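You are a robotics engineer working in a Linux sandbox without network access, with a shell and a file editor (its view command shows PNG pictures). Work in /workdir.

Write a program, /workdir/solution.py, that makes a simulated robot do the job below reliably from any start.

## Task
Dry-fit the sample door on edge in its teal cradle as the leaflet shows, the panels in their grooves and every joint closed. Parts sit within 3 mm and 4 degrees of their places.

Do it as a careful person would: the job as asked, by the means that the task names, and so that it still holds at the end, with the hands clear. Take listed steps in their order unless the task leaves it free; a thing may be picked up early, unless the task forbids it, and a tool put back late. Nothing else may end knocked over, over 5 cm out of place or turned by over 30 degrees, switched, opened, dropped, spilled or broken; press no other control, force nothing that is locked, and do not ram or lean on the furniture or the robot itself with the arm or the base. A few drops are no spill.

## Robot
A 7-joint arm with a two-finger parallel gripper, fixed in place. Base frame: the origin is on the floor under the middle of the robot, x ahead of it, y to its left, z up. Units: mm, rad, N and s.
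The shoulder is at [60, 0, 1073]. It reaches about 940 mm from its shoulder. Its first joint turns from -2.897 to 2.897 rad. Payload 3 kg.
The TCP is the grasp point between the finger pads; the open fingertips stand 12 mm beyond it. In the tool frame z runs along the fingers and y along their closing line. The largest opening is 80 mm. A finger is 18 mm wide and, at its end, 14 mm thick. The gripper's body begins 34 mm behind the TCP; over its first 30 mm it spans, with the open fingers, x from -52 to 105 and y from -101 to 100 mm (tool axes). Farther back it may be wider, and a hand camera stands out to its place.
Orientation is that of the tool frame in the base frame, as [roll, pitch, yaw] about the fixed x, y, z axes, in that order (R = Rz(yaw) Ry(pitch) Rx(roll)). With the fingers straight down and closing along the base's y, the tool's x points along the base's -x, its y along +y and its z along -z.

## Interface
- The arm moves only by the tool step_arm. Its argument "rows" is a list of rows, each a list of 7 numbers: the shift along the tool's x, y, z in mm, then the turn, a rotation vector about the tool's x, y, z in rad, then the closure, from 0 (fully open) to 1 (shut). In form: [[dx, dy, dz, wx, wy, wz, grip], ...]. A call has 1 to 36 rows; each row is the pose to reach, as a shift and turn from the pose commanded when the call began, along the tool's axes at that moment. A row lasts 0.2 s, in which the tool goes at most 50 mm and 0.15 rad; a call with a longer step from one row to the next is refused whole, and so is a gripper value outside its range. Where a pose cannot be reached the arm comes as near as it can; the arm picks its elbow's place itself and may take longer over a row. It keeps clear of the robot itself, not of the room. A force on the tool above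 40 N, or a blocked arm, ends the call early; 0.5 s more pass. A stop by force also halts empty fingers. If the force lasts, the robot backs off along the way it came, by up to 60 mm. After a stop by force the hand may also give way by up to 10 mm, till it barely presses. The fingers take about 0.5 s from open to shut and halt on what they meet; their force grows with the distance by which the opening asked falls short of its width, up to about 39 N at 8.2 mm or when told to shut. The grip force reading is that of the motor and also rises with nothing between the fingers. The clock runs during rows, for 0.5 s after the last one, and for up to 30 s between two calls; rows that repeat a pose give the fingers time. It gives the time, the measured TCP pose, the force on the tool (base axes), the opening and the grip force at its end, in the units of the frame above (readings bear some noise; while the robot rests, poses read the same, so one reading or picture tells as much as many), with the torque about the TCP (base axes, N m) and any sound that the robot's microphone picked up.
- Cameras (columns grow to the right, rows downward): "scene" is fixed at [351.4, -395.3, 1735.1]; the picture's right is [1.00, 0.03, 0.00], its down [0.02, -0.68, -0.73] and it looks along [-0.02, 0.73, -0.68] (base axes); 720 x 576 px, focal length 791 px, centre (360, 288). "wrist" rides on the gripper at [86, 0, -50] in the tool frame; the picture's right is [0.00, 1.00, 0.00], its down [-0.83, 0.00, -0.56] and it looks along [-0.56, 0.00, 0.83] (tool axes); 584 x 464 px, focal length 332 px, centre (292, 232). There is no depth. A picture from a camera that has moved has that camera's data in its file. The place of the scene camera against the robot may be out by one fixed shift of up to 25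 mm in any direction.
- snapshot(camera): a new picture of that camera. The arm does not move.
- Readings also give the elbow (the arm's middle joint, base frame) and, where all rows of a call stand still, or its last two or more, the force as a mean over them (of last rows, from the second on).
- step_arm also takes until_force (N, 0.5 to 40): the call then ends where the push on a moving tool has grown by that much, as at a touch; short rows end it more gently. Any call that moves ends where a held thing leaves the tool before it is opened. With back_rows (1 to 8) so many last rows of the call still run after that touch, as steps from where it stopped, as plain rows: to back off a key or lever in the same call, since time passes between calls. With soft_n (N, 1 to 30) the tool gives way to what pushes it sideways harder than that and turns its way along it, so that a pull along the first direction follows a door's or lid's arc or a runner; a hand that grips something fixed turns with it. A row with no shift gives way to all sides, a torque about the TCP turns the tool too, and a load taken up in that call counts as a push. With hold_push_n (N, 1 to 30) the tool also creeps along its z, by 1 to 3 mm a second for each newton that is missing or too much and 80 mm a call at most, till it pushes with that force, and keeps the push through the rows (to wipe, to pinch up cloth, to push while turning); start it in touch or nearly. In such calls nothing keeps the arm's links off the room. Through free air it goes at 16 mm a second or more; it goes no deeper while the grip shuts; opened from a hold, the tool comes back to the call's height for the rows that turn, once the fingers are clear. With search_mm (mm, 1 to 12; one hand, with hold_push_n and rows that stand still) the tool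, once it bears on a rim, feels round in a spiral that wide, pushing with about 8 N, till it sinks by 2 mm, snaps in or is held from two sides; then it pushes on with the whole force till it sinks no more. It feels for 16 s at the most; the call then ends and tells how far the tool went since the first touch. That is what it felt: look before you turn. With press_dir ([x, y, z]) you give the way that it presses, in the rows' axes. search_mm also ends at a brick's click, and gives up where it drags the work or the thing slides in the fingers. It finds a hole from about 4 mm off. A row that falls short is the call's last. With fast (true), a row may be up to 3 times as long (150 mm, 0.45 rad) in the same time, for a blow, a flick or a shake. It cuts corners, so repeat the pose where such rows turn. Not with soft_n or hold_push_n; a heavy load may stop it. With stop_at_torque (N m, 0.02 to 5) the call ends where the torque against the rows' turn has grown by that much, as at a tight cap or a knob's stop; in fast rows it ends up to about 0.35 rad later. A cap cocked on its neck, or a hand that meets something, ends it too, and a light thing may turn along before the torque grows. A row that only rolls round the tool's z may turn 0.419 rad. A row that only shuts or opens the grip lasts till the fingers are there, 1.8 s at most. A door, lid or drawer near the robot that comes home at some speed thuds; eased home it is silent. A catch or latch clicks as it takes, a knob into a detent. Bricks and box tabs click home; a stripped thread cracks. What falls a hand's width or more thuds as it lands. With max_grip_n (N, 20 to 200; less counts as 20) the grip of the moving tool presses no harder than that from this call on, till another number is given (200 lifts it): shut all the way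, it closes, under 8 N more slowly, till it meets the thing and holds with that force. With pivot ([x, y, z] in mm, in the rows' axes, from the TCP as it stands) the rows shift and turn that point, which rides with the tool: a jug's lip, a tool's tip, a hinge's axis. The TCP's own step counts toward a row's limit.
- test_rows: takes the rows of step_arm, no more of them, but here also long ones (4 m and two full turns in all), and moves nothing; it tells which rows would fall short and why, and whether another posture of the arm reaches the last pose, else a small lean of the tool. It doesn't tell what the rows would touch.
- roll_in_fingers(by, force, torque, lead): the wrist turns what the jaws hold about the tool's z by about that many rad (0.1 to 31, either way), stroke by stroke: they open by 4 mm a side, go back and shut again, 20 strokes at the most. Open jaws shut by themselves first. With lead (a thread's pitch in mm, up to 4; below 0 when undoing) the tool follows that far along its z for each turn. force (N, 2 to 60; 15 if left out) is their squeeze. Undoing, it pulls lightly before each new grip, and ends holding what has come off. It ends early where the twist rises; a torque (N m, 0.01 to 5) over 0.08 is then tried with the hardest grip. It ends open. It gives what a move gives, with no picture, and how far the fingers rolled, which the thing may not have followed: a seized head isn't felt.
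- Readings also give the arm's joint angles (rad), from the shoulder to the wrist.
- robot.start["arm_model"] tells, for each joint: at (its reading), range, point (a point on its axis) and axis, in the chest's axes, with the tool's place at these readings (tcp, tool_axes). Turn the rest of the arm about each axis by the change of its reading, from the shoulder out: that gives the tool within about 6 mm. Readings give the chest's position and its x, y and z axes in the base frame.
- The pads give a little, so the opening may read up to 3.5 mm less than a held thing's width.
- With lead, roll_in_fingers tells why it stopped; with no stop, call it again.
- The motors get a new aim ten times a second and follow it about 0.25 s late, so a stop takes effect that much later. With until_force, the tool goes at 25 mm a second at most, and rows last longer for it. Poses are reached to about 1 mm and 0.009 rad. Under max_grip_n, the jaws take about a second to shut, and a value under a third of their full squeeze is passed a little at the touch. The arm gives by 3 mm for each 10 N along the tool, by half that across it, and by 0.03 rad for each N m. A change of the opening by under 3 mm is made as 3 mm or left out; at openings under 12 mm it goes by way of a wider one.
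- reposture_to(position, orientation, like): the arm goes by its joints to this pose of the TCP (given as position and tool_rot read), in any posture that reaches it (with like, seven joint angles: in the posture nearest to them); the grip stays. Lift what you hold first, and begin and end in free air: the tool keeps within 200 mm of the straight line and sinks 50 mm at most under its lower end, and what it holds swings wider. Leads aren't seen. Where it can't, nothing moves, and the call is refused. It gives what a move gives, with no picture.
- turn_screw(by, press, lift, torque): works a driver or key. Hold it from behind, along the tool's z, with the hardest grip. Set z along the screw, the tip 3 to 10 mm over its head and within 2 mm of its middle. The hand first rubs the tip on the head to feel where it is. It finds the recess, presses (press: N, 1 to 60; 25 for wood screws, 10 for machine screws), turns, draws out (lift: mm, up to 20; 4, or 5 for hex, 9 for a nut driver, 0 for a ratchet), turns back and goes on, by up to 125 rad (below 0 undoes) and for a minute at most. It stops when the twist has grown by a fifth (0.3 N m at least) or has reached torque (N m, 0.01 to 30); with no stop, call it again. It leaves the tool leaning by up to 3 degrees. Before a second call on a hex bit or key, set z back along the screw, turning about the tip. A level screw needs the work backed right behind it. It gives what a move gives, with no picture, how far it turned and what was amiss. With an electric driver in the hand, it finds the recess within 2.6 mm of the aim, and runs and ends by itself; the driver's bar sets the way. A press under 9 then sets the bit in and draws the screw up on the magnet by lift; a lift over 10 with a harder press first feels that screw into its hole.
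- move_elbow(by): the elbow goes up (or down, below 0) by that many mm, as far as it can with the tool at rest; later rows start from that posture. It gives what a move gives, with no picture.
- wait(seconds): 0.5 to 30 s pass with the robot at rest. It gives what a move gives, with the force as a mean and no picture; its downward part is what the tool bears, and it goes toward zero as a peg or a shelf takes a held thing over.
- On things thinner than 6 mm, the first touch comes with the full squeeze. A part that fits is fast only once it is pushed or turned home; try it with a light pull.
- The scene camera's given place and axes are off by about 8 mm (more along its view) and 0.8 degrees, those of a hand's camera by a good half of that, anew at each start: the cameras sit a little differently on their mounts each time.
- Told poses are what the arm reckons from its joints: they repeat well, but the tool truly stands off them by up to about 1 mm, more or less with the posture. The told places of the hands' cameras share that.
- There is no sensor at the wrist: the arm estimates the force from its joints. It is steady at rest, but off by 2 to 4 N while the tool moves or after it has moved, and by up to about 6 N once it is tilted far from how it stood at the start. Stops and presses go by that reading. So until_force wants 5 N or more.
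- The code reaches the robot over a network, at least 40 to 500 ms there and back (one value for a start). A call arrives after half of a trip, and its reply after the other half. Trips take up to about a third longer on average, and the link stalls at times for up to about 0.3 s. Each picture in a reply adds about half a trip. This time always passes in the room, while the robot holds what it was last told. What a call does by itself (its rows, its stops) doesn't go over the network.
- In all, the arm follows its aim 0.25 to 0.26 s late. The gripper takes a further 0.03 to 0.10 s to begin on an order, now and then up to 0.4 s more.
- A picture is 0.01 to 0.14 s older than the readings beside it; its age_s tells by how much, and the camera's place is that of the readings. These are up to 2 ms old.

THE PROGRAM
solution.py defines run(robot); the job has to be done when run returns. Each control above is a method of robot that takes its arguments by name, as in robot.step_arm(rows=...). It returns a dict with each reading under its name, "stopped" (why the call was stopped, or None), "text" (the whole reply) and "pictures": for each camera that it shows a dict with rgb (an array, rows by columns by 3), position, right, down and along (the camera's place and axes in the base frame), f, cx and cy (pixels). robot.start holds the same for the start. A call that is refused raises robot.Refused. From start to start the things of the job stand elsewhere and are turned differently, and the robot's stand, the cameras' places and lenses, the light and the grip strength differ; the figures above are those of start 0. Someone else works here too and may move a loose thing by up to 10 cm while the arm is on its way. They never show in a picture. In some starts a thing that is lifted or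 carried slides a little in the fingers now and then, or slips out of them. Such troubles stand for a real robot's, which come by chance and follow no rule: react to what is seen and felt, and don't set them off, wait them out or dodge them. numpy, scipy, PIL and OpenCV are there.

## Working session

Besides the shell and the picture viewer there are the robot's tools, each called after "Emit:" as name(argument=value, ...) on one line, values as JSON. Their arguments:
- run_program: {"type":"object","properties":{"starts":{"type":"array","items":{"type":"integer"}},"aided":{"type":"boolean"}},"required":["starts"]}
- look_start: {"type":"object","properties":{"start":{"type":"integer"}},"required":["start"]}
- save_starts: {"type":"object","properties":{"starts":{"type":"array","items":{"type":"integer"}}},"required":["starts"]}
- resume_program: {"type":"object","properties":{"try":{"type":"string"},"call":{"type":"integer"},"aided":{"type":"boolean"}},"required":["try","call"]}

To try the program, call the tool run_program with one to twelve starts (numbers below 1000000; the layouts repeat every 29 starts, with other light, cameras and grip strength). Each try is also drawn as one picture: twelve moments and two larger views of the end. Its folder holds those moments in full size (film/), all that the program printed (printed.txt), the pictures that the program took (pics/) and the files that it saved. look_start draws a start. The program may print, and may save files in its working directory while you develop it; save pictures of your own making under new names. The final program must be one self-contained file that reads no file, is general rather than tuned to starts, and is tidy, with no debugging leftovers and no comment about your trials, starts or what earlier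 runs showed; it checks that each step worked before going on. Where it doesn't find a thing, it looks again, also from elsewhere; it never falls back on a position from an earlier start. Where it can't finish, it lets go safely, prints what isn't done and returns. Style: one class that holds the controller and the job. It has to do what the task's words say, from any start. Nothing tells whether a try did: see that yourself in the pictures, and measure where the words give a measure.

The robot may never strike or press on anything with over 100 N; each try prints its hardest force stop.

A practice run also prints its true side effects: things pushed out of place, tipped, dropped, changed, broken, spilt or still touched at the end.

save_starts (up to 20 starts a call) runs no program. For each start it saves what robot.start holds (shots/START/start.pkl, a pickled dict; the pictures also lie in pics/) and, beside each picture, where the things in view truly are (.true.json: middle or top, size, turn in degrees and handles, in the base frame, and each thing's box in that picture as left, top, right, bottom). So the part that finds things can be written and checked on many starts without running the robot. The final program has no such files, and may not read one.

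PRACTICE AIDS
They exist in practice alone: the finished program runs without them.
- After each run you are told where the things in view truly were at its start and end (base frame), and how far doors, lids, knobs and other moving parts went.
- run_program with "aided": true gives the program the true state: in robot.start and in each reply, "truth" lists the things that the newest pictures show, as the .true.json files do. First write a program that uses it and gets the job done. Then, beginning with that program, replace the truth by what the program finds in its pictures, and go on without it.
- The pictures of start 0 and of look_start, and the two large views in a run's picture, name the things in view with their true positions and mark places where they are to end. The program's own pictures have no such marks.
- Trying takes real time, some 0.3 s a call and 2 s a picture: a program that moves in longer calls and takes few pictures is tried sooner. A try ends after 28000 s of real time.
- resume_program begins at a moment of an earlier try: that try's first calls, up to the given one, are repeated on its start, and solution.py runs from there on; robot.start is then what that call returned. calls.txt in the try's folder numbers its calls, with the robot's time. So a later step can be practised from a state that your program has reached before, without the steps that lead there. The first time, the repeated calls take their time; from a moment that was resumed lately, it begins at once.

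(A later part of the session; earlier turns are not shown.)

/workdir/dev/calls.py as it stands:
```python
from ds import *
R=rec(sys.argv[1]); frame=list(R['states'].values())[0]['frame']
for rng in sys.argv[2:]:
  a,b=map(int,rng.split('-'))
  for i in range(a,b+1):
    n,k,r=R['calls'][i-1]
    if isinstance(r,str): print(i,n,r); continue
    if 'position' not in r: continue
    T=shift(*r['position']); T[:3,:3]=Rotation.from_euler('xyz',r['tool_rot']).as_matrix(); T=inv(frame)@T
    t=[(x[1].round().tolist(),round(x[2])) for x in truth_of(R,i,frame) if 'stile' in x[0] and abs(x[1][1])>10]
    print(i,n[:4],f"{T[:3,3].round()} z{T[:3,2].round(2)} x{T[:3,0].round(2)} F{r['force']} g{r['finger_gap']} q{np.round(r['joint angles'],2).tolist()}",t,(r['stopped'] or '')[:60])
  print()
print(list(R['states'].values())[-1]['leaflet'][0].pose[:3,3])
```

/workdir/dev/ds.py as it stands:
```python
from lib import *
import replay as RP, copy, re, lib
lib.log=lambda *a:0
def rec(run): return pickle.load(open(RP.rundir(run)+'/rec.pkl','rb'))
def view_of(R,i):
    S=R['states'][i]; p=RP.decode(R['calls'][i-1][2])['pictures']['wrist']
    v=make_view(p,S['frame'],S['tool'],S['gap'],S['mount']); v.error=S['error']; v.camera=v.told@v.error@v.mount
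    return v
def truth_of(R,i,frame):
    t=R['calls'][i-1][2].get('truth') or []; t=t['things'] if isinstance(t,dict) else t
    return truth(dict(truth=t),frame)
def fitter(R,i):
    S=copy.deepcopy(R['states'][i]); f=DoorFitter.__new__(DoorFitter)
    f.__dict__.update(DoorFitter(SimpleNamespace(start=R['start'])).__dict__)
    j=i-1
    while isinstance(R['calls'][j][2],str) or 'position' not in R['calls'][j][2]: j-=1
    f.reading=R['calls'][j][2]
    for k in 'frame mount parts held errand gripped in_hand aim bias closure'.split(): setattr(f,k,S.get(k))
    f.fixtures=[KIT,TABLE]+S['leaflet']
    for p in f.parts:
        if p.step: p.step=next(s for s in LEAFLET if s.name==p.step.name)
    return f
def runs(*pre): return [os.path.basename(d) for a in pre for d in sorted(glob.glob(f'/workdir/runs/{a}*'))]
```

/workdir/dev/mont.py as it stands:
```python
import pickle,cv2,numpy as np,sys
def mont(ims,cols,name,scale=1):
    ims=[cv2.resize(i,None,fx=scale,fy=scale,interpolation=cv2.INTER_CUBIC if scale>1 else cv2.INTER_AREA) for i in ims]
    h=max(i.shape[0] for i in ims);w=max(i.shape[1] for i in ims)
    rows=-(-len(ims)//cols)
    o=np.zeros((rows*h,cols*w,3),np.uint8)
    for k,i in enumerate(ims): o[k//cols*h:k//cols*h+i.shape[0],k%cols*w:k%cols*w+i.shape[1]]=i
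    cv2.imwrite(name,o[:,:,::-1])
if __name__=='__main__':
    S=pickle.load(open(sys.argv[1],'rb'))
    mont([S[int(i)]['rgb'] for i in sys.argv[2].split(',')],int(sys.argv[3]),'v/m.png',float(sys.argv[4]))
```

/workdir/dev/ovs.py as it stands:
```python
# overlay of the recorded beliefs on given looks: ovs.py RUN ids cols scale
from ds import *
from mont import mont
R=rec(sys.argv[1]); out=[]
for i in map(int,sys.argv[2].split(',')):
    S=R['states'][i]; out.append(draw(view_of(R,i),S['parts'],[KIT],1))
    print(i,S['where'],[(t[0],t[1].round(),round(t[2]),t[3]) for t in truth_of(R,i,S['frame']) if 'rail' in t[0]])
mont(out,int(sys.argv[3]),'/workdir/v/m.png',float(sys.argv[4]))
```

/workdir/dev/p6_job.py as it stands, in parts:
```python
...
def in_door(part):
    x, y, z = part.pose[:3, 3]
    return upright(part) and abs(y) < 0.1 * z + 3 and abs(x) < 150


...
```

Emit:
run_program(starts=[181,182,183,184,185,186,187,188,189,190], aided=true)

```text
start 181: the program ran to its end; ended at 694 s after 354 calls; force stops 0; side effects: none; picture: runs/028_start181/film.png
truly, at the start (base frame, mm): door stile middle [505.0, 240.0, 754.0], turned -90.0 degrees; door stile middle [720.0, 240.0, 754.0], turned -90.0 degrees; end rail middle [728.0, 530.0, 741.0], turned 177.0 degrees; mid rail middle [486.0, 503.0, 741.0], turned -176.0 degrees; end rail middle [429.0, 264.0, 736.0], turned -141.0 degrees; door panel middle [550.0, -70.0, 796.0], turned -90.0 degrees; door panel middle [660.0, -70.0, 796.0], turned -90.0 degrees; door cradle middle [610.0, 240.0, 777.0], turned -90.0 degrees; sample door kit board middle [610.0, 240.0, 743.0], turned -90.0 degrees
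truly, at the end (base frame, mm): door stile middle [610.0, 240.0, 764.0], turned -90.0 degrees; door stile middle [610.0, 239.0, 919.0], turned -90.0 degrees; end rail middle [610.0, 103.0, 842.0], turned 90.0 degrees; mid rail middle [610.0, 241.0, 842.0], turned 90.0 degrees; end rail middle [610.0, 378.0, 842.0], turned -90.0 degrees; door panel middle [610.0, 173.0, 841.0], turned -90.0 degrees; door panel middle [610.0, 309.0, 841.0], turned -90.0 degrees; door cradle middle [610.0, 240.0, 777.0], turned -90.0 degrees; sample door kit board middle [610.0, 240.0, 743.0], turned -90.0 degrees
Mishap: dropped.
The door is dry-fitted.
calls 354 real 769 | 354 END  1

start 182: the program ran to its end; ended at 763 s after 307 calls; force stops 0; side effects: door rail m on the floor; picture: runs/028_start182/film.png
truly, at the start (base frame, mm): door stile middle [364.0, 350.0, 754.0], turned -45.0 degrees; door stile middle [516.0, 502.0, 754.0], turned -45.0 degrees; end rail middle [297.0, 653.0, 757.0], turned -7.0 degrees; mid rail middle [110.0, 607.0, 741.0], turned 47.0 degrees; end rail middle [350.0, 712.0, 741.0], turned 168.0 degrees; door panel middle [615.0, 163.0, 796.0], turned -45.0 degrees; door panel middle [693.0, 240.0, 796.0], turned -45.0 degrees; door cradle middle [438.0, 424.0, 777.0], turned -45.0 degrees; sample door kit board middle [438.0, 424.0, 743.0], turned -45.0 degrees; sample door leaflet middle [622.0, 608.0, 853.0], turned -45.0 degrees
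truly, at the end (base frame, mm): door stile middle [439.0, 424.0, 764.0], turned -45.0 degrees; door stile middle [657.0, 339.0, 754.0], turned -45.0 degrees; end rail middle [341.0, 522.0, 842.0], turned -45.0 degrees; mid rail middle [34.0, 298.0, 9.0], turned -101.0 degrees; end rail middle [350.0, 712.0, 741.0], turned 168.0 degrees; door panel middle [615.0, 163.0, 796.0], turned -45.0 degrees; door panel middle [390.0, 474.0, 841.0], turned -45.0 degrees
Mishap: the mid rail slipped out of the fingers.
Mishap: no mid rail is to be seen.
Mishap: no mid rail is to be seen.
Mishap: no mid rail is to be seen.
Mishap: no mid rail is to be seen.
Mishap: no mid rail is to be seen.
Mishap: no mid rail is to be seen.
Not done: mid rail, right end rail, right panel, top stile.
calls 307 real 1102 | 307 END mid rail, right end rail, right panel, top stile 7

start 183: the program ran to its end; ended at 1058 s after 541 calls; force stops 1, the hardest at 40 N; side effects: none; picture: runs/028_start183/film.png
truly, at the start (base frame, mm): door stile middle [555.0, 190.0, 754.0], turned -90.0 degrees; door stile middle [770.0, 190.0, 754.0], turned -90.0 degrees; end rail middle [765.0, 384.0, 743.0], turned -84.0 degrees; mid rail middle [490.0, 529.0, 739.0], turned 24.0 degrees; end rail middle [502.0, 254.0, 741.0], turned 159.0 degrees; door panel middle [600.0, -120.0, 796.0], turned -90.0 degrees; door panel middle [710.0, -120.0, 796.0], turned -90.0 degrees
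truly, at the end (base frame, mm): door stile middle [661.0, 190.0, 764.0], turned -90.0 degrees; door stile middle [661.0, 189.0, 919.0], turned 90.0 degrees; end rail middle [661.0, 328.0, 842.0], turned -90.0 degrees; mid rail middle [661.0, 191.0, 842.0], turned 90.0 degrees; end rail middle [661.0, 53.0, 842.0], turned 90.0 degrees; door panel middle [661.0, 123.0, 841.0], turned -90.0 degrees; door panel middle [661.0, 260.0, 841.0], turned -90.0 degrees; door cradle middle [660.0, 190.0, 777.0], turned -90.0 degrees; sample door kit board middle [660.0, 190.0, 743.0], turned -90.0 degrees
Mishap: dropped.
Mishap: the arm was stopped: stopped in row 9: the force on the tool changed by as much as was asked; the commanded pose now lies on the row's line, as far along as the tool got.
Mishap: the top stile would not go in.
The door is dry-fitted.
calls 541 real 1132 | 541 END  3

start 184: the program ran to its end; ended at 690 s after 381 calls; force stops 0; side effects: none; picture: runs/028_start184/film.png
truly, at the start (base frame, mm): door stile middle [293.0, 491.0, 754.0], turned -45.0 degrees; door stile middle [445.0, 643.0, 754.0], turned -45.0 degrees; end rail middle [17.0, 768.0, 741.0], turned 26.0 degrees; mid rail middle [182.0, 504.0, 737.0], turned 45.0 degrees; end rail middle [107.0, 591.0, 740.0], turned 150.0 degrees; door panel middle [544.0, 304.0, 796.0], turned -45.0 degrees; door panel middle [622.0, 382.0, 796.0], turned -45.0 degrees; door cradle middle [368.0, 566.0, 777.0], turned -45.0 degrees; sample door kit board middle [368.0, 566.0, 743.0], turned -45.0 degrees
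truly, at the end (base frame, mm): door stile middle [367.0, 566.0, 764.0], turned -45.0 degrees; door stile middle [368.0, 566.0, 919.0], turned 135.0 degrees; end rail middle [465.0, 469.0, 842.0], turned 135.0 degrees; mid rail middle [368.0, 566.0, 842.0], turned 135.0 degrees; end rail middle [270.0, 664.0, 842.0], turned -45.0 degrees; door panel middle [416.0, 518.0, 841.0], turned -45.0 degrees; door panel middle [319.0, 615.0, 841.0], turned -45.0 degrees; door cradle middle [368.0, 566.0, 777.0], turned -45.0 degrees; sample door kit board middle [368.0, 566.0, 743.0], turned -45.0 degrees
Mishap: dropped.
The door is dry-fitted.
calls 381 real 800 | 381 END  1

start 185: the program ran to its end; ended at 860 s after 386 calls; force stops 0; side effects: none; picture: runs/028_start185/film.png
truly, at the start (base frame, mm): door stile middle [455.0, 140.0, 754.0], turned -90.0 degrees; door stile middle [670.0, 140.0, 754.0], turned -90.0 degrees; end rail middle [426.0, 562.0, 741.0], turned 103.0 degrees; mid rail middle [413.0, 479.0, 741.0], turned 84.0 degrees; end rail middle [416.0, 120.0, 741.0], turned -4.0 degrees; door panel middle [500.0, -170.0, 796.0], turned -90.0 degrees; door panel middle [610.0, -170.0, 796.0], turned -90.0 degrees
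truly, at the end (base frame, mm): door stile middle [560.0, 140.0, 764.0], turned -90.0 degrees; door stile middle [561.0, 142.0, 919.0], turned 90.0 degrees; end rail middle [560.0, 3.0, 842.0], turned 90.0 degrees; mid rail middle [561.0, 140.0, 842.0], turned 91.0 degrees; end rail middle [560.0, 278.0, 842.0], turned -90.0 degrees; door panel middle [560.0, 72.0, 841.0], turned -90.0 degrees; door panel middle [560.0, 210.0, 841.0], turned -90.0 degrees; door cradle middle [560.0, 140.0, 777.0], turned -90.0 degrees; sample door kit board middle [560.0, 140.0, 743.0], turned -90.0 degrees
Mishap: dropped.
The door is dry-fitted.
calls 386 real 1015 | 386 END  1

start 186: the program ran to its end; ended at 845 s after 408 calls; force stops 0; side effects: none; picture: runs/028_start186/film.png
truly, at the start (base frame, mm): door stile middle [349.0, 419.0, 754.0], turned -40.0 degrees; door stile middle [481.0, 608.0, 754.0], turned -45.0 degrees; end rail middle [116.0, 662.0, 741.0], turned -140.0 degrees; mid rail middle [36.0, 672.0, 741.0], turned -152.0 degrees; end rail middle [153.0, 556.0, 741.0], turned -59.0 degrees; door panel middle [580.0, 269.0, 796.0], turned -45.0 degrees; door panel middle [658.0, 346.0, 796.0], turned -45.0 degrees
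truly, at the end (base frame, mm): door stile middle [403.0, 531.0, 764.0], turned -45.0 degrees; door stile middle [403.0, 531.0, 919.0], turned -45.0 degrees; end rail middle [501.0, 433.0, 842.0], turned 135.0 degrees; mid rail middle [402.0, 532.0, 842.0], turned -45.0 degrees; end rail middle [306.0, 628.0, 842.0], turned -45.0 degrees; door panel middle [452.0, 481.0, 841.0], turned -45.0 degrees; door panel middle [353.0, 580.0, 841.0], turned -45.0 degrees; door cradle middle [403.0, 530.0, 777.0], turned -45.0 degrees; sample door kit board middle [403.0, 530.0, 743.0], turned -45.0 degrees
Mishap: the top stile slipped out of the fingers.
Mishap: the mid rail slipped out of the fingers.
Mishap: dropped.
The door is dry-fitted.
calls 408 real 906 | 408 END  3

start 187: the program ran to its end; ended at 955 s after 458 calls; force stops 0; side effects: none; picture: runs/028_start187/film.png
truly, at the start (base frame, mm): door stile middle [546.0, 114.0, 754.0], turned 103.0 degrees; door stile middle [770.0, 90.0, 754.0], turned -90.0 degrees; end rail middle [775.0, 295.0, 741.0], turned 121.0 degrees; mid rail middle [671.0, 436.0, 741.0], turned -45.0 degrees; end rail middle [531.0, 356.0, 741.0], turned -179.0 degrees; door panel middle [600.0, -220.0, 796.0], turned -90.0 degrees; door panel middle [710.0, -220.0, 796.0], turned -90.0 degrees
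truly, at the end (base frame, mm): door stile middle [660.0, 90.0, 764.0], turned 90.0 degrees; door stile middle [660.0, 90.0, 919.0], turned -90.0 degrees; end rail middle [660.0, 228.0, 842.0], turned -90.0 degrees; mid rail middle [660.0, 89.0, 842.0], turned -90.0 degrees; end rail middle [660.0, -47.0, 842.0], turned 90.0 degrees; door panel middle [660.0, 22.0, 841.0], turned -90.0 degrees; door panel middle [660.0, 160.0, 841.0], turned -90.0 degrees; door cradle middle [660.0, 90.0, 777.0], turned -90.0 degrees; sample door kit board middle [660.0, 90.0, 743.0], turned -90.0 degrees
Mishap: the fingers missed the end rail.
Mishap: dropped.
The door is dry-fitted.
calls 458 real 1150 | 458 END  2

start 188: the program ran to its end; ended at 1299 s after 737 calls; force stops 0; side effects: none; picture: runs/028_start188/film.png
truly, at the start (base frame, mm): door stile middle [435.0, 350.0, 754.0], turned -45.0 degrees; door stile middle [587.0, 502.0, 754.0], turned -45.0 degrees; end rail middle [114.0, 669.0, 739.0], turned 161.0 degrees; mid rail middle [295.0, 419.0, 741.0], turned 60.0 degrees; end rail middle [339.0, 770.0, 741.0], turned -166.0 degrees; door panel middle [686.0, 163.0, 796.0], turned -45.0 degrees; door panel middle [764.0, 240.0, 796.0], turned -45.0 degrees; door cradle middle [509.0, 424.0, 777.0], turned -45.0 degrees; sample door kit board middle [509.0, 424.0, 743.0], turned -45.0 degrees; sample door leaflet middle [703.0, 616.0, 853.0], turned -47.0 degrees
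truly, at the end (base frame, mm): door stile middle [510.0, 424.0, 764.0], turned -45.0 degrees; door stile middle [730.0, 338.0, 754.0], turned -45.0 degrees; end rail middle [607.0, 327.0, 842.0], turned -45.0 degrees; mid rail middle [510.0, 424.0, 842.0], turned -45.0 degrees; end rail middle [413.0, 522.0, 842.0], turned -45.0 degrees; door panel middle [692.0, 157.0, 796.0], turned -45.0 degrees; door panel middle [461.0, 473.0, 841.0], turned -45.0 degrees; door cradle middle [509.0, 424.0, 777.0], turned -45.0 degrees; sample door kit board middle [509.0, 424.0, 743.0], turned -45.0 degrees
Mishap: the panel slipped out of the fingers.
Mishap: the arm was stopped: stopped in row 7: the force on the tool changed by as much as was asked; the commanded pose now lies on the row's line, as far along as the tool got.
Mishap: the end rail slipped out of the fingers.
Mishap: something is in the way of the panel.
Mishap: something is in the way of the panel.
Mishap: something is in the way of the panel.
Mishap: something is in the way of the panel.
Mishap: something is in the way of the panel.
Mishap: something is in the way of the panel.
Not done: right panel, top stile.
calls 737 real 1362 | 737 END right panel, top stile 9

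start 189: the program ran to its end; ended at 754 s after 390 calls; force stops 0; side effects: none; picture: runs/028_start189/film.png
truly, at the start (base frame, mm): door stile middle [518.0, 183.0, 754.0], turned 83.0 degrees; door stile middle [770.0, 240.0, 754.0], turned -90.0 degrees; end rail middle [477.0, 392.0, 735.0], turned 143.0 degrees; mid rail middle [646.0, 576.0, 741.0], turned 1.0 degrees; end rail middle [511.0, 516.0, 741.0], turned -36.0 degrees; door panel middle [600.0, -70.0, 796.0], turned -90.0 degrees; door panel middle [710.0, -70.0, 796.0], turned -90.0 degrees; door cradle middle [660.0, 240.0, 777.0], turned -90.0 degrees
truly, at the end (base frame, mm): door stile middle [660.0, 240.0, 764.0], turned 90.0 degrees; door stile middle [661.0, 240.0, 919.0], turned 90.0 degrees; end rail middle [661.0, 103.0, 842.0], turned 90.0 degrees; mid rail middle [660.0, 241.0, 842.0], turned -90.0 degrees; end rail middle [660.0, 378.0, 842.0], turned -90.0 degrees; door panel middle [660.0, 173.0, 841.0], turned -90.0 degrees; door panel middle [660.0, 311.0, 841.0], turned -90.0 degrees; door cradle middle [660.0, 240.0, 777.0], turned -90.0 degrees; sample door kit board middle [660.0, 240.0, 743.0], turned -90.0 degrees
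Mishap: dropped.
The door is dry-fitted.
calls 390 real 830 | 390 END  1

start 190: the program ran to its end; ended at 880 s after 422 calls; force stops 0; side effects: none; picture: runs/028_start190/film.png
truly, at the start (base frame, mm): door stile middle [293.0, 421.0, 754.0], turned -45.0 degrees; door stile middle [445.0, 573.0, 754.0], turned -45.0 degrees; end rail middle [181.0, 805.0, 741.0], turned -17.0 degrees; mid rail middle [294.0, 768.0, 741.0], turned 49.0 degrees; end rail middle [37.0, 692.0, 748.0], turned -135.0 degrees; door panel middle [544.0, 233.0, 796.0], turned -45.0 degrees; door panel middle [622.0, 311.0, 796.0], turned -45.0 degrees; door cradle middle [368.0, 495.0, 777.0], turned -45.0 degrees; sample door kit board middle [368.0, 495.0, 743.0], turned -45.0 degrees; sample door leaflet middle [551.0, 679.0, 853.0], turned -45.0 degrees
truly, at the end (base frame, mm): door stile middle [368.0, 495.0, 764.0], turned -45.0 degrees; door stile middle [368.0, 495.0, 919.0], turned -45.0 degrees; end rail middle [270.0, 592.0, 842.0], turned -45.0 degrees; mid rail middle [368.0, 495.0, 842.0], turned 135.0 degrees; end rail middle [465.0, 398.0, 842.0], turned 135.0 degrees; door panel middle [416.0, 446.0, 841.0], turned -45.0 degrees; door panel middle [318.0, 544.0, 841.0], turned -45.0 degrees; door cradle middle [368.0, 495.0, 777.0], turned -45.0 degrees; sample door kit board middle [368.0, 495.0, 743.0], turned -45.0 degrees
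Mishap: the mid rail slipped out of the fingers.
Mishap: the fingers missed the end rail.
Mishap: dropped.
The door is dry-fitted.
calls 422 real 935 | 422 END  3
```

```bash
cd /workdir/runs && grep -v inspect 028_start182/log.txt | cut -c1-220 | sed -n '1,75p' | tail -32; echo; grep -v inspect 028_start188/log.txt | cut -c1-220 | awk '/STEP right end/{f=1} f' | head -70
```

```text
101 hover panel 0.77 [-0.93 -0.38 0.25 0.05 0.03 0.02] [309.7 50.1 64.2]
105 gap 6.1 40.7 [1.5 1.2 1.7]
106 lifted 6.1 [-0.3 0.7 -1.5]
110 hold panel 0.77 [0.08 0.1 -0.13 -0.01 0.31 0] [-67.2 -0.21 279.8]
112 hold panel 0.72 [0.22 0.31 -0.18 -0 0.15 0.05] [-68.3 0.51 247.2]
115 lower [0.06 0.57 0.28] [-0.3 0.1 0.8] True
120 STEP mid rail
120 pick mid rail 0.83 72 [-362.2 -103.2 10] [0 6.5 40 100.8 100.8 -41.8] [55 0 110] 0
123 hover mid rail 0.8 [-0.1 0.01 -0.03 0.13 -0.03 0.47] [-362.1 -103.1 10]
127 gap 45 40.6 [-1.9 1.6 0.7]
128 lifted 45 [-1.6 0 0]
130 MISHAP the mid rail slipped out of the fingers
157 stock [pan[-69 -0 109]0.82 bot[0 0 33]0.76 end[-138 0 110]0.80 pan[310 -60 64]0.83 top[215 95 21]0.84 end[-266 142 10]0.79]
157 STEP mid rail
157 MISHAP no mid rail is to be seen
182 stock [pan[-69 -0 109]0.82 bot[0 0 33]0.76 end[-138 -0 110]0.80 pan[310 -60 64]0.82 top[215 95 21]0.84 end[-266 142 10]0.79]
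182 STEP mid rail
182 MISHAP no mid rail is to be seen
207 stock [pan[-69 -0 109]0.82 bot[0 0 33]0.76 end[-138 0 110]0.80 pan[310 -60 64]0.80 top[215 95 22]0.84 end[-266 142 10]0.79]
207 STEP mid rail
207 MISHAP no mid rail is to be seen
232 stock [pan[-69 -0 109]0.82 bot[0 0 33]0.76 end[-138 -0 110]0.80 pan[310 -60 64]0.83 top[215 95 21]0.85 end[-266 142 10]0.79]
232 STEP mid rail
232 MISHAP no mid rail is to be seen
257 stock [pan[-69 -0 109]0.82 bot[0 0 33]0.76 end[-138 -0 110]0.80 pan[310 -60 64]0.81 top[215 95 21]0.85 end[-266 142 10]0.79]
257 STEP mid rail
257 MISHAP no mid rail is to be seen
282 stock [pan[-69 -0 109]0.82 bot[0 0 33]0.76 end[-138 0 110]0.80 pan[310 -60 65]0.81 top[215 95 22]0.84 end[-266 142 10]0.79]
282 STEP mid rail
282 MISHAP no mid rail is to be seen
307 stock [pan[-69 -0 109]0.82 bot[0 0 33]0.76 end[-138 0 110]0.80 pan[310 -60 64]0.81 top[215 95 21]0.85 end[-266 142 10]0.78]
307 END mid rail, right end rail, right panel, top stile 7

275 STEP right end rail
275 pick end rail 0 72 [-139.9 80.7 23] [0 4 0 69.3 69.3 -69.3] [0 -118 9.5] 0
279 hover end rail 0.81 [-0.27 -0.06 0.17 -0.63 -0.01 -0.05] [-140.1 80.5 22.9]
283 gap 44.5 29.7 [0.5 -0.1 -0.3]
284 MISHAP the end rail slipped out of the fingers
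302 stock [bot[0 0 33]0.82 mid[0 -0 110]0.80 pan[-68 -0 109]0.81 end[-137 -0 110]0.85 pan[310 -60 65]0.81 top[218 96 21]0.85 end[-142 87 22]0.81]
302 STEP right end rail
302 pick end rail 0.5 72 [-141.6 87 22.1] [0 -4 15 -69.3 69.3 69.3] [0 -118 9.5] 0
306 hover end rail 0.82 [0.22 0.27 -0.17 0.53 0.16 -0.42] [-141.8 87.1 21.8]
310 gap 44.5 29.9 [0.3 0.2 1.1]
311 lifted 44.5 [-0.1 -0.6 -1.5]
316 hold end rail 0.53 [0.87 0.09 -0.15 -0.11 -0.26 0.26] [0.48 -117.6 49.1]
318 hold end rail 0.52 [0.22 0.42 0.08 -0.28 0.14 0.16] [-0.46 -117.6 18.2]
320 lower [-0 0.26 1] [-0.8 -1.9 2.9] True
326 STEP right end rail
326 pick end rail 1.3 72 [0 -118 9.5] [0 -6.5 -40 -39 -39 -83.7] [137.5 0 110] 0
330 hover end rail 0.78 [0.7 -0.36 -0.02 0.08 0.13 -0.22] [0.7 -118 9.9]
334 gap 45 29.7 [0.7 -1 1.5]
335 lifted 45 [1.5 -0.5 -1.2]
343 hold end rail 0.88 [1.3 0.18 0.5 -0.11 -0.41 0.08] [137 0.3 193.5]
345 hold end rail 0.83 [0.63 0.12 0.51 0 -0.16 0.18] [138 0.39 162.6]
347 lower [-0.52 0.4 0.19] [0.7 -0.6 2.4] True
353 STEP right panel
353 pick panel 0 28 [310.3 -60.3 64.5] [0 0 40.5 180 0 0] [68.8 0 109.5] 0
355 hover panel 0.81 [-0.34 0.06 0.23 -0.28 0.07 0.08] [309.9 -60.2 64.7]
359 gap 5.9 30.4 [0.3 0 1]
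360 lifted 5.9 [1 -0.5 -1.4]
365 hold panel 0.67 [0.28 0.49 0.06 -0.16 -0.22 0.05] [69.2 -0.01 279.9]
367 hold panel 0.68 [0.1 0.15 -0.03 -0.11 0.05 0.06] [68.5 0.32 247.4]
369 lower [-0.51 0.98 130.4] [0.9 -0.5 1.1] True
372 lower [0.26 1.1 130.2] [0.6 -0.8 0.4] True
375 lower [0.31 0.78 130.3] [0.2 -0.7 -0.5] True
378 lower [-0.33 1.2 130] [-0.4 -0.5 0.1] True
381 lower [-0.58 0.83 129.4] [-0.8 -0.6 2.4] True
384 lower [-0.18 1 129.2] [1.4 0.4 0.8] True
387 lower [0.46 0.1 122] [1.1 -1.7 1.7] True
390 lower [0.33 0.91 128.8] [0.9 -0.5 1.9] True
390 MISHAP something is in the way of the panel
391 lifted 5.9 [1.6 -0.2 -1.1]
396 hold panel 0.71 [-0.49 0.47 -0.21 -0.2 1.1 0.1] [310.6 -60.2 137.1]
398 hold panel 0.71 [-0.38 0.24 -0.14 -0.1 0.89 0.03] [310.1 -59.9 105.1]
400 lower [0.83 0.94 0.28] [-0.3 -1.6 0.6] True
417 stock [bot[0 0 33]0.82 mid[0 0 110]0.80 pan[-68 0 110]0.81 end[-137 0 110]0.85 end[137 -0 110]0.81 pan[312 -60 64]0.81 top[218 96 21]0.85]
417 STEP right panel
417 pick panel 0 28 [311.7 -59.9 64.4] [0 0 40.5 0 180 0] [68.8 0 109.5] 0
419 hover panel 0.85 [-0.3 -0.07 0.14 -0.24 -0.06 0.39] [311.4 -60 64.6]
423 gap 5.9 29.9 [0.4 -0.5 1.9]
424 lifted 5.9 [0.5 -0.2 -0.7]
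429 hold panel 0.81 [0.11 -0.15 -0.06 -0.09 0.25 -0.05] [68.1 0.02 279.9]
431 hold panel 0.81 [0.14 0.03 -0.14 -0.09 0.31 -0.02] [69.3 -0.44 247.7]
433 lower [0.28 0.52 130] [-0.1 -1.2 1.9] True
436 lower [-0.06 0.94 129.6] [-0.3 -0.4 1.4] True
439 lower [-0.22 0.91 129.6] [-0.1 -0.7 1.3] True
442 lower [0.24 1.2 129.7] [0 -0.6 2.7] True
445 lower [-0.13 0.88 129.7] [-0.3 0.3 2.2] True
448 lower [-0.01 0.64 129.7] [0 0.4 3.1] True
451 lower [-0.38 -0.15 121.9] [0.8 0.3 2.6] True
454 lower [-0.19 0.75 129.6] [-0.2 -0.3 1.2] True
454 MISHAP something is in the way of the panel
455 lifted 5.9 [1.1 -1.1 -1]
460 hold panel 0.83 [0.02 -0.11 0.09 0.09 -0.1 -0.01] [312.4 -60.1 137.8]
462 hold panel 0.83 [0.06 -0.15 0.02 -0.02 -0.15 -0.06] [311.5 -59.7 106.7]
464 lower [0.63 0.34 -0.15] [-0.2 -1.2 1.9] True
481 stock [bot[0 0 33]0.82 mid[0 -0 110]0.80 pan[-68 -0 109]0.81 end[-137 0 110]0.85 end[138 -0 110]0.81 pan[313 -60 65]0.81 top[217 95 22]0.86]
481 STEP right panel
481 pick panel 0.83 28 [312.5 -60.1 64.6] [0 0 50.5 180 0 0] [68.8 0 109.5] 0
483 hover panel 0.85 [-0.23 0.32 0.08 -0.12 0.02 0.26] [312.3 -59.8 64.7]
487 gap 5.9 30.3 [1.1 0.3 1.8]
488 lifted 5.9 [1.3 0.3 -0.8]
493 hold panel 0.67 [0.13 0.35 0.09 -0.15 -0.14 -0.03] [69.1 -0.03 280]
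```

```bash
cd /workdir/dev && python calls.py 028_start182 127-131; python - <<'E'
from ds import *
R=rec('028_start182')
for i in range(127,132): print(i,R['calls'][i-1][2].get('text','')[:700] if not isinstance(R['calls'][i-1][2],str) else R['calls'][i-1][2],'\n')
E
python ovs.py 028_start188 306,316,330,343,353,367 3 0.75; grep -n "inspect" ../runs/028_start188/log.txt | awk -F: '$2+0>=345 && $2+0<=355' | cut -c1-150
```

```text
127 step [-403. -105.   17.] z[ 0.7   0.03 -0.71] x[0.71 0.03 0.7 ] F[-1.9, 1.6, 0.7] g45.0 q[1.48, 1.17, 0.33, 1.12, -0.76, 1.61, -0.42] [([215.0, 94.0, 22.0], 0)] 
128 step [-403. -105.   67.] z[ 0.7   0.03 -0.71] x[0.71 0.03 0.7 ] F[-1.6, 0.0, 0.0] g45.0 q[1.47, 1.06, 0.35, 1.18, -0.74, 1.66, -0.44] [([215.0, 94.0, 22.0], 0)] 
129 step [-403. -105.  100.] z[ 0.7   0.03 -0.71] x[0.71 0.03 0.7 ] F[-1.9, -2.4, -0.9] g45.0 q[1.46, 1.0, 0.36, 1.2, -0.73, 1.69, -0.45] [([215.0, 94.0, 22.0], 0)] 
130 repo [-231.  -64.  265.] z[ 0.59 -0.37 -0.72] x[0.73 0.62 0.28] F[-0.4, 2.4, -0.9] g0.0 q[1.14, 0.63, 0.34, 1.38, -0.44, 1.9, -1.45] [([215.0, 94.0, 22.0], 0)] the held thing left the tool; the commanded pose is now the 
131 step [-231.  -64.  265.] z[ 0.59 -0.37 -0.72] x[0.73 0.62 0.28] F[-0.4, 2.4, -0.9] g14.1 q[1.14, 0.63, 0.34, 1.38, -0.44, 1.9, -1.45] [([215.0, 94.0, 22.0], 0)] 

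[ -0.81 162.94 -11.  ]
127 time_s: 208.9
position: [80.0, 635.3, 748.5]
tool_rot: [-3.14, -0.778, -0.742]
force: [-1.9, 1.6, 0.7]
mean force: [-1.84, 1.72, 0.83]
torque: [-0.21, -0.33, -0.11]
finger_gap: 45.0
grip_force: 40.6
joint angles: [1.484, 1.168, 0.333, 1.115, -0.759, 1.614, -0.421]
elbow: [61.0, 322.1, 1125.0]
joints allow a turn about the tool's z of: [2.618, -3.316]
chest position: [0.1, 0.0, 1073.0]
chest axes: [[1.0, 0.0, 0.0], [0.0, 1.0, 0.0], [0.0, 0.0, 1.0]] 

128 time_s: 210.9
position: [79.7, 635.8, 798.7]
tool_rot: [-3.14, -0.777, -0.741]
force: [-1.6, 0.0, 0.0]
torque: [-0.19, -0.21, -0.18]
finger_gap: 45.0
grip_force: 41.5
joint angles: [1.47, 1.063, 0.347, 1.176, -0.742, 1.656, -0.435]
elbow: [63.9, 314.9, 1159.0]
joints allow a turn about the tool's z of: [2.618, -3.316]
chest position: [0.1, 0.0, 1073.0]
chest axes: [[1.0, 0.0, 0.0], [0.0, 1.0, 0.0], [0.0, 0.0, 1.0]] 

129 time_s: 211.8
position: [80.3, 635.7, 831.5]
tool_rot: [-3.14, -0.777, -0.741]
force: [-1.9, -2.4, -0.9]
torque: [-0.04, -0.17, -0.01]
finger_gap: 45.0
grip_force: 40.8
joint angles: [1.463, 1.002, 0.356, 1.203, -0.731, 1.688, -0.45]
elbow: [64.9, 309.1, 1178.1]
joints allow a turn about the tool's z of: [2.618, -3.316]
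chest position: [0.1, 0.0, 1073.0]
chest axes: [[1.0, 0.0, 0.0], [0.0, 1.0, 0.0], [0.0, 0.0, 1.0]] 

130 time_s: 233.2
position: [230.6, 543.5, 997.0]
tool_rot: [2.413, -0.288, -0.077]
force: [-0.4, 2.4, -0.9]
torque: [-0.35, -0.21, 0.02]
finger_gap: 0.0
grip_force: 31.7
joint angles: [1.136, 0.63, 0.335, 1.384, -0.438, 1.904, -1.449]
elbow: [140.1, 237.9, 1281.9]
chest position: [0.1, 0.0, 1073.0]
chest axes: [[1.0, 0.0, 0.0], [0.0, 1.0, 0.0], [0.0, 0.0, 1.0]]
heard: thud, thud
stopped: the held thing left the tool; the commanded pose is now the measured one 

131 time_s: 234.3
position: [230.5, 543.5, 997.0]
tool_rot: [2.413, -0.288, -0.077]
force: [-0.4, 2.4, -0.9]
mean force: [-0.38, 2.4, -0.9]
torque: [-0.36, -0.21, -0.01]
finger_gap: 14.1
grip_force: 0.1
joint angles: [1.136, 0.63, 0.335, 1.384, -0.438, 1.904, -1.449]
elbow: [140.1, 237.9, 1281.9]
joints allow a turn about the tool's z of: [3.665, -2.443]
chest position: [0.1, 0.0, 1073.0]
chest axes: [[1.0, 0.0, 0.0], [0.0, 1.0, 0.0], [0.0, 0.0, 1.0]] 

306 hover [('end rail', array([-141.,   87.,   23.]), 1, 77), ('mid rail', array([  0.,  -0., 111.]), 0, 180), ('end rail', array([-138.,    0.,  111.]), 0, 180)]
316 check_hold [('end rail', array([   0., -118.,   50.]), 180, 90), ('mid rail', array([  0.,  -0., 111.]), 0, 180), ('end rail', array([-138.,    0.,  111.]), 0, 180)]
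330 hover [('end rail', array([   1., -118.,   10.]), 180, 90), ('mid rail', array([  0.,  -0., 111.]), 0, 180), ('end rail', array([-138.,    0.,  111.]), 0, 180)]
343 check_hold [('end rail', array([138.,   0., 194.]), 0, 180), ('mid rail', array([  0.,  -0., 111.]), 0, 180), ('end rail', array([-138.,    0.,  111.]), 0, 180)]
353 inspect [('end rail', array([137.,   1., 111.]), 0, 180), ('mid rail', array([  0.,   1., 111.]), 0, 180), ('end rail', array([-138.,    0.,  111.]), 0, 180)]
367 check_hold [('end rail', array([137.,   1., 111.]), 0, 180), ('mid rail', array([  0.,   1., 111.]), 0, 180), ('end rail', array([-138.,    0.,  111.]), 0, 180)]
132:353 inspect mid rail 0.8 [0.12 0.17 110.1] 0.04 True
133:353 inspect end rail 0.69 [-137.2 0.13 110.1] 0.09 True
134:353 inspect end rail 0.57 [137.2 0.06 110] 0.01 True
135:353 inspect panel 0.76 [-68.1 -0.04 109.5] 0.01 True
136:353 inspect bottom stile 0.76 [0.01 0.28 32.6] 0.06 True
```

View /workdir/v/m.png

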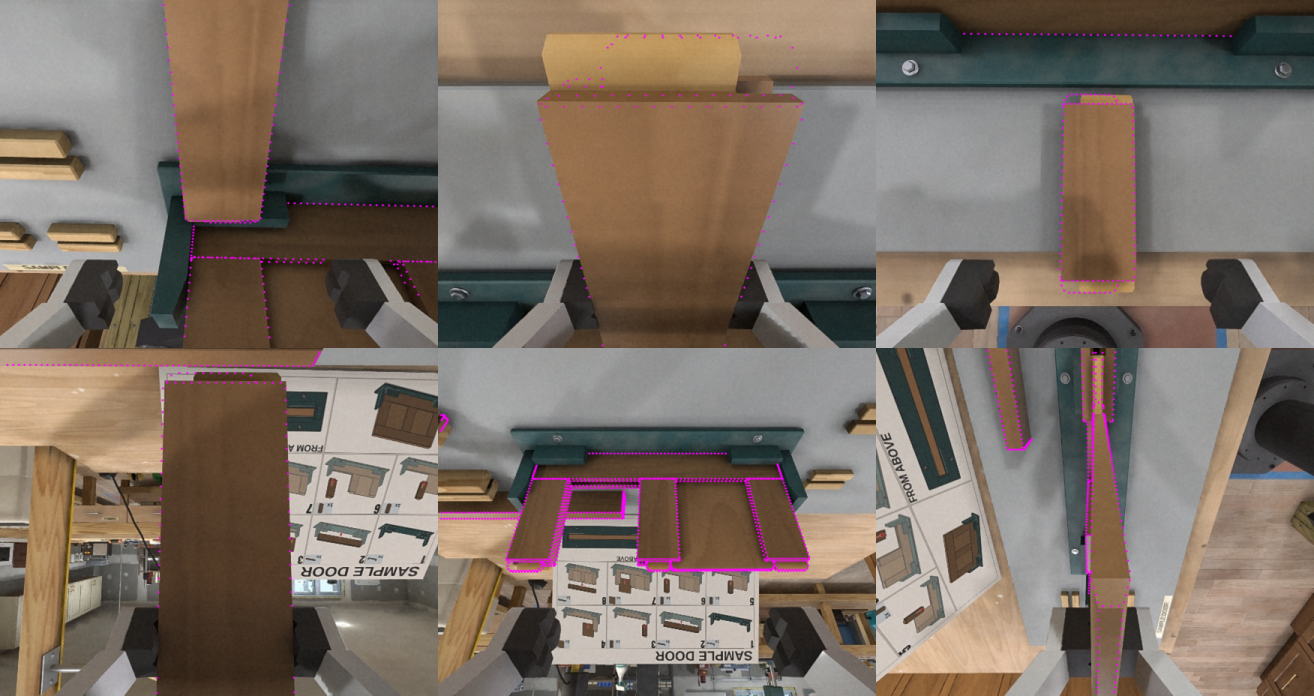

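```bash
cd /workdir/dev && cat > mkins.py <<'E'
from ds import *
out=[]
for run in runs('019','022','025','026','027','028'):
    R=rec(run); seen=set()
    for i,S in R['states'].items():
        if S['where']=='inspect' and not any(p.kind=='top stile' and in_door(p) for p in S['parts']):
            key=tuple(sorted((p.kind,round(p.pose[0,3]/20)) for p in S['parts'] if in_door(p)))
            if key in seen or not any('rail' in k for k,_ in key): continue
            seen.add(key)
            v=view_of(R,i); 
            fitted=[p for p in S['parts'] if in_door(p)]
            v.image=v.image.astype(np.uint8)
            out.append((run,i,v,S['parts'],S['leaflet']))
pickle.dump(out,open('cache/ins.pkl','wb')); print(len(out))
E
timeout 550 python mkins.py; ls -la cache/ins.pkl
```

```text
423
-rw-r--r-- 1 agent agent 353441605 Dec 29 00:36 cache/ins.pkl
```

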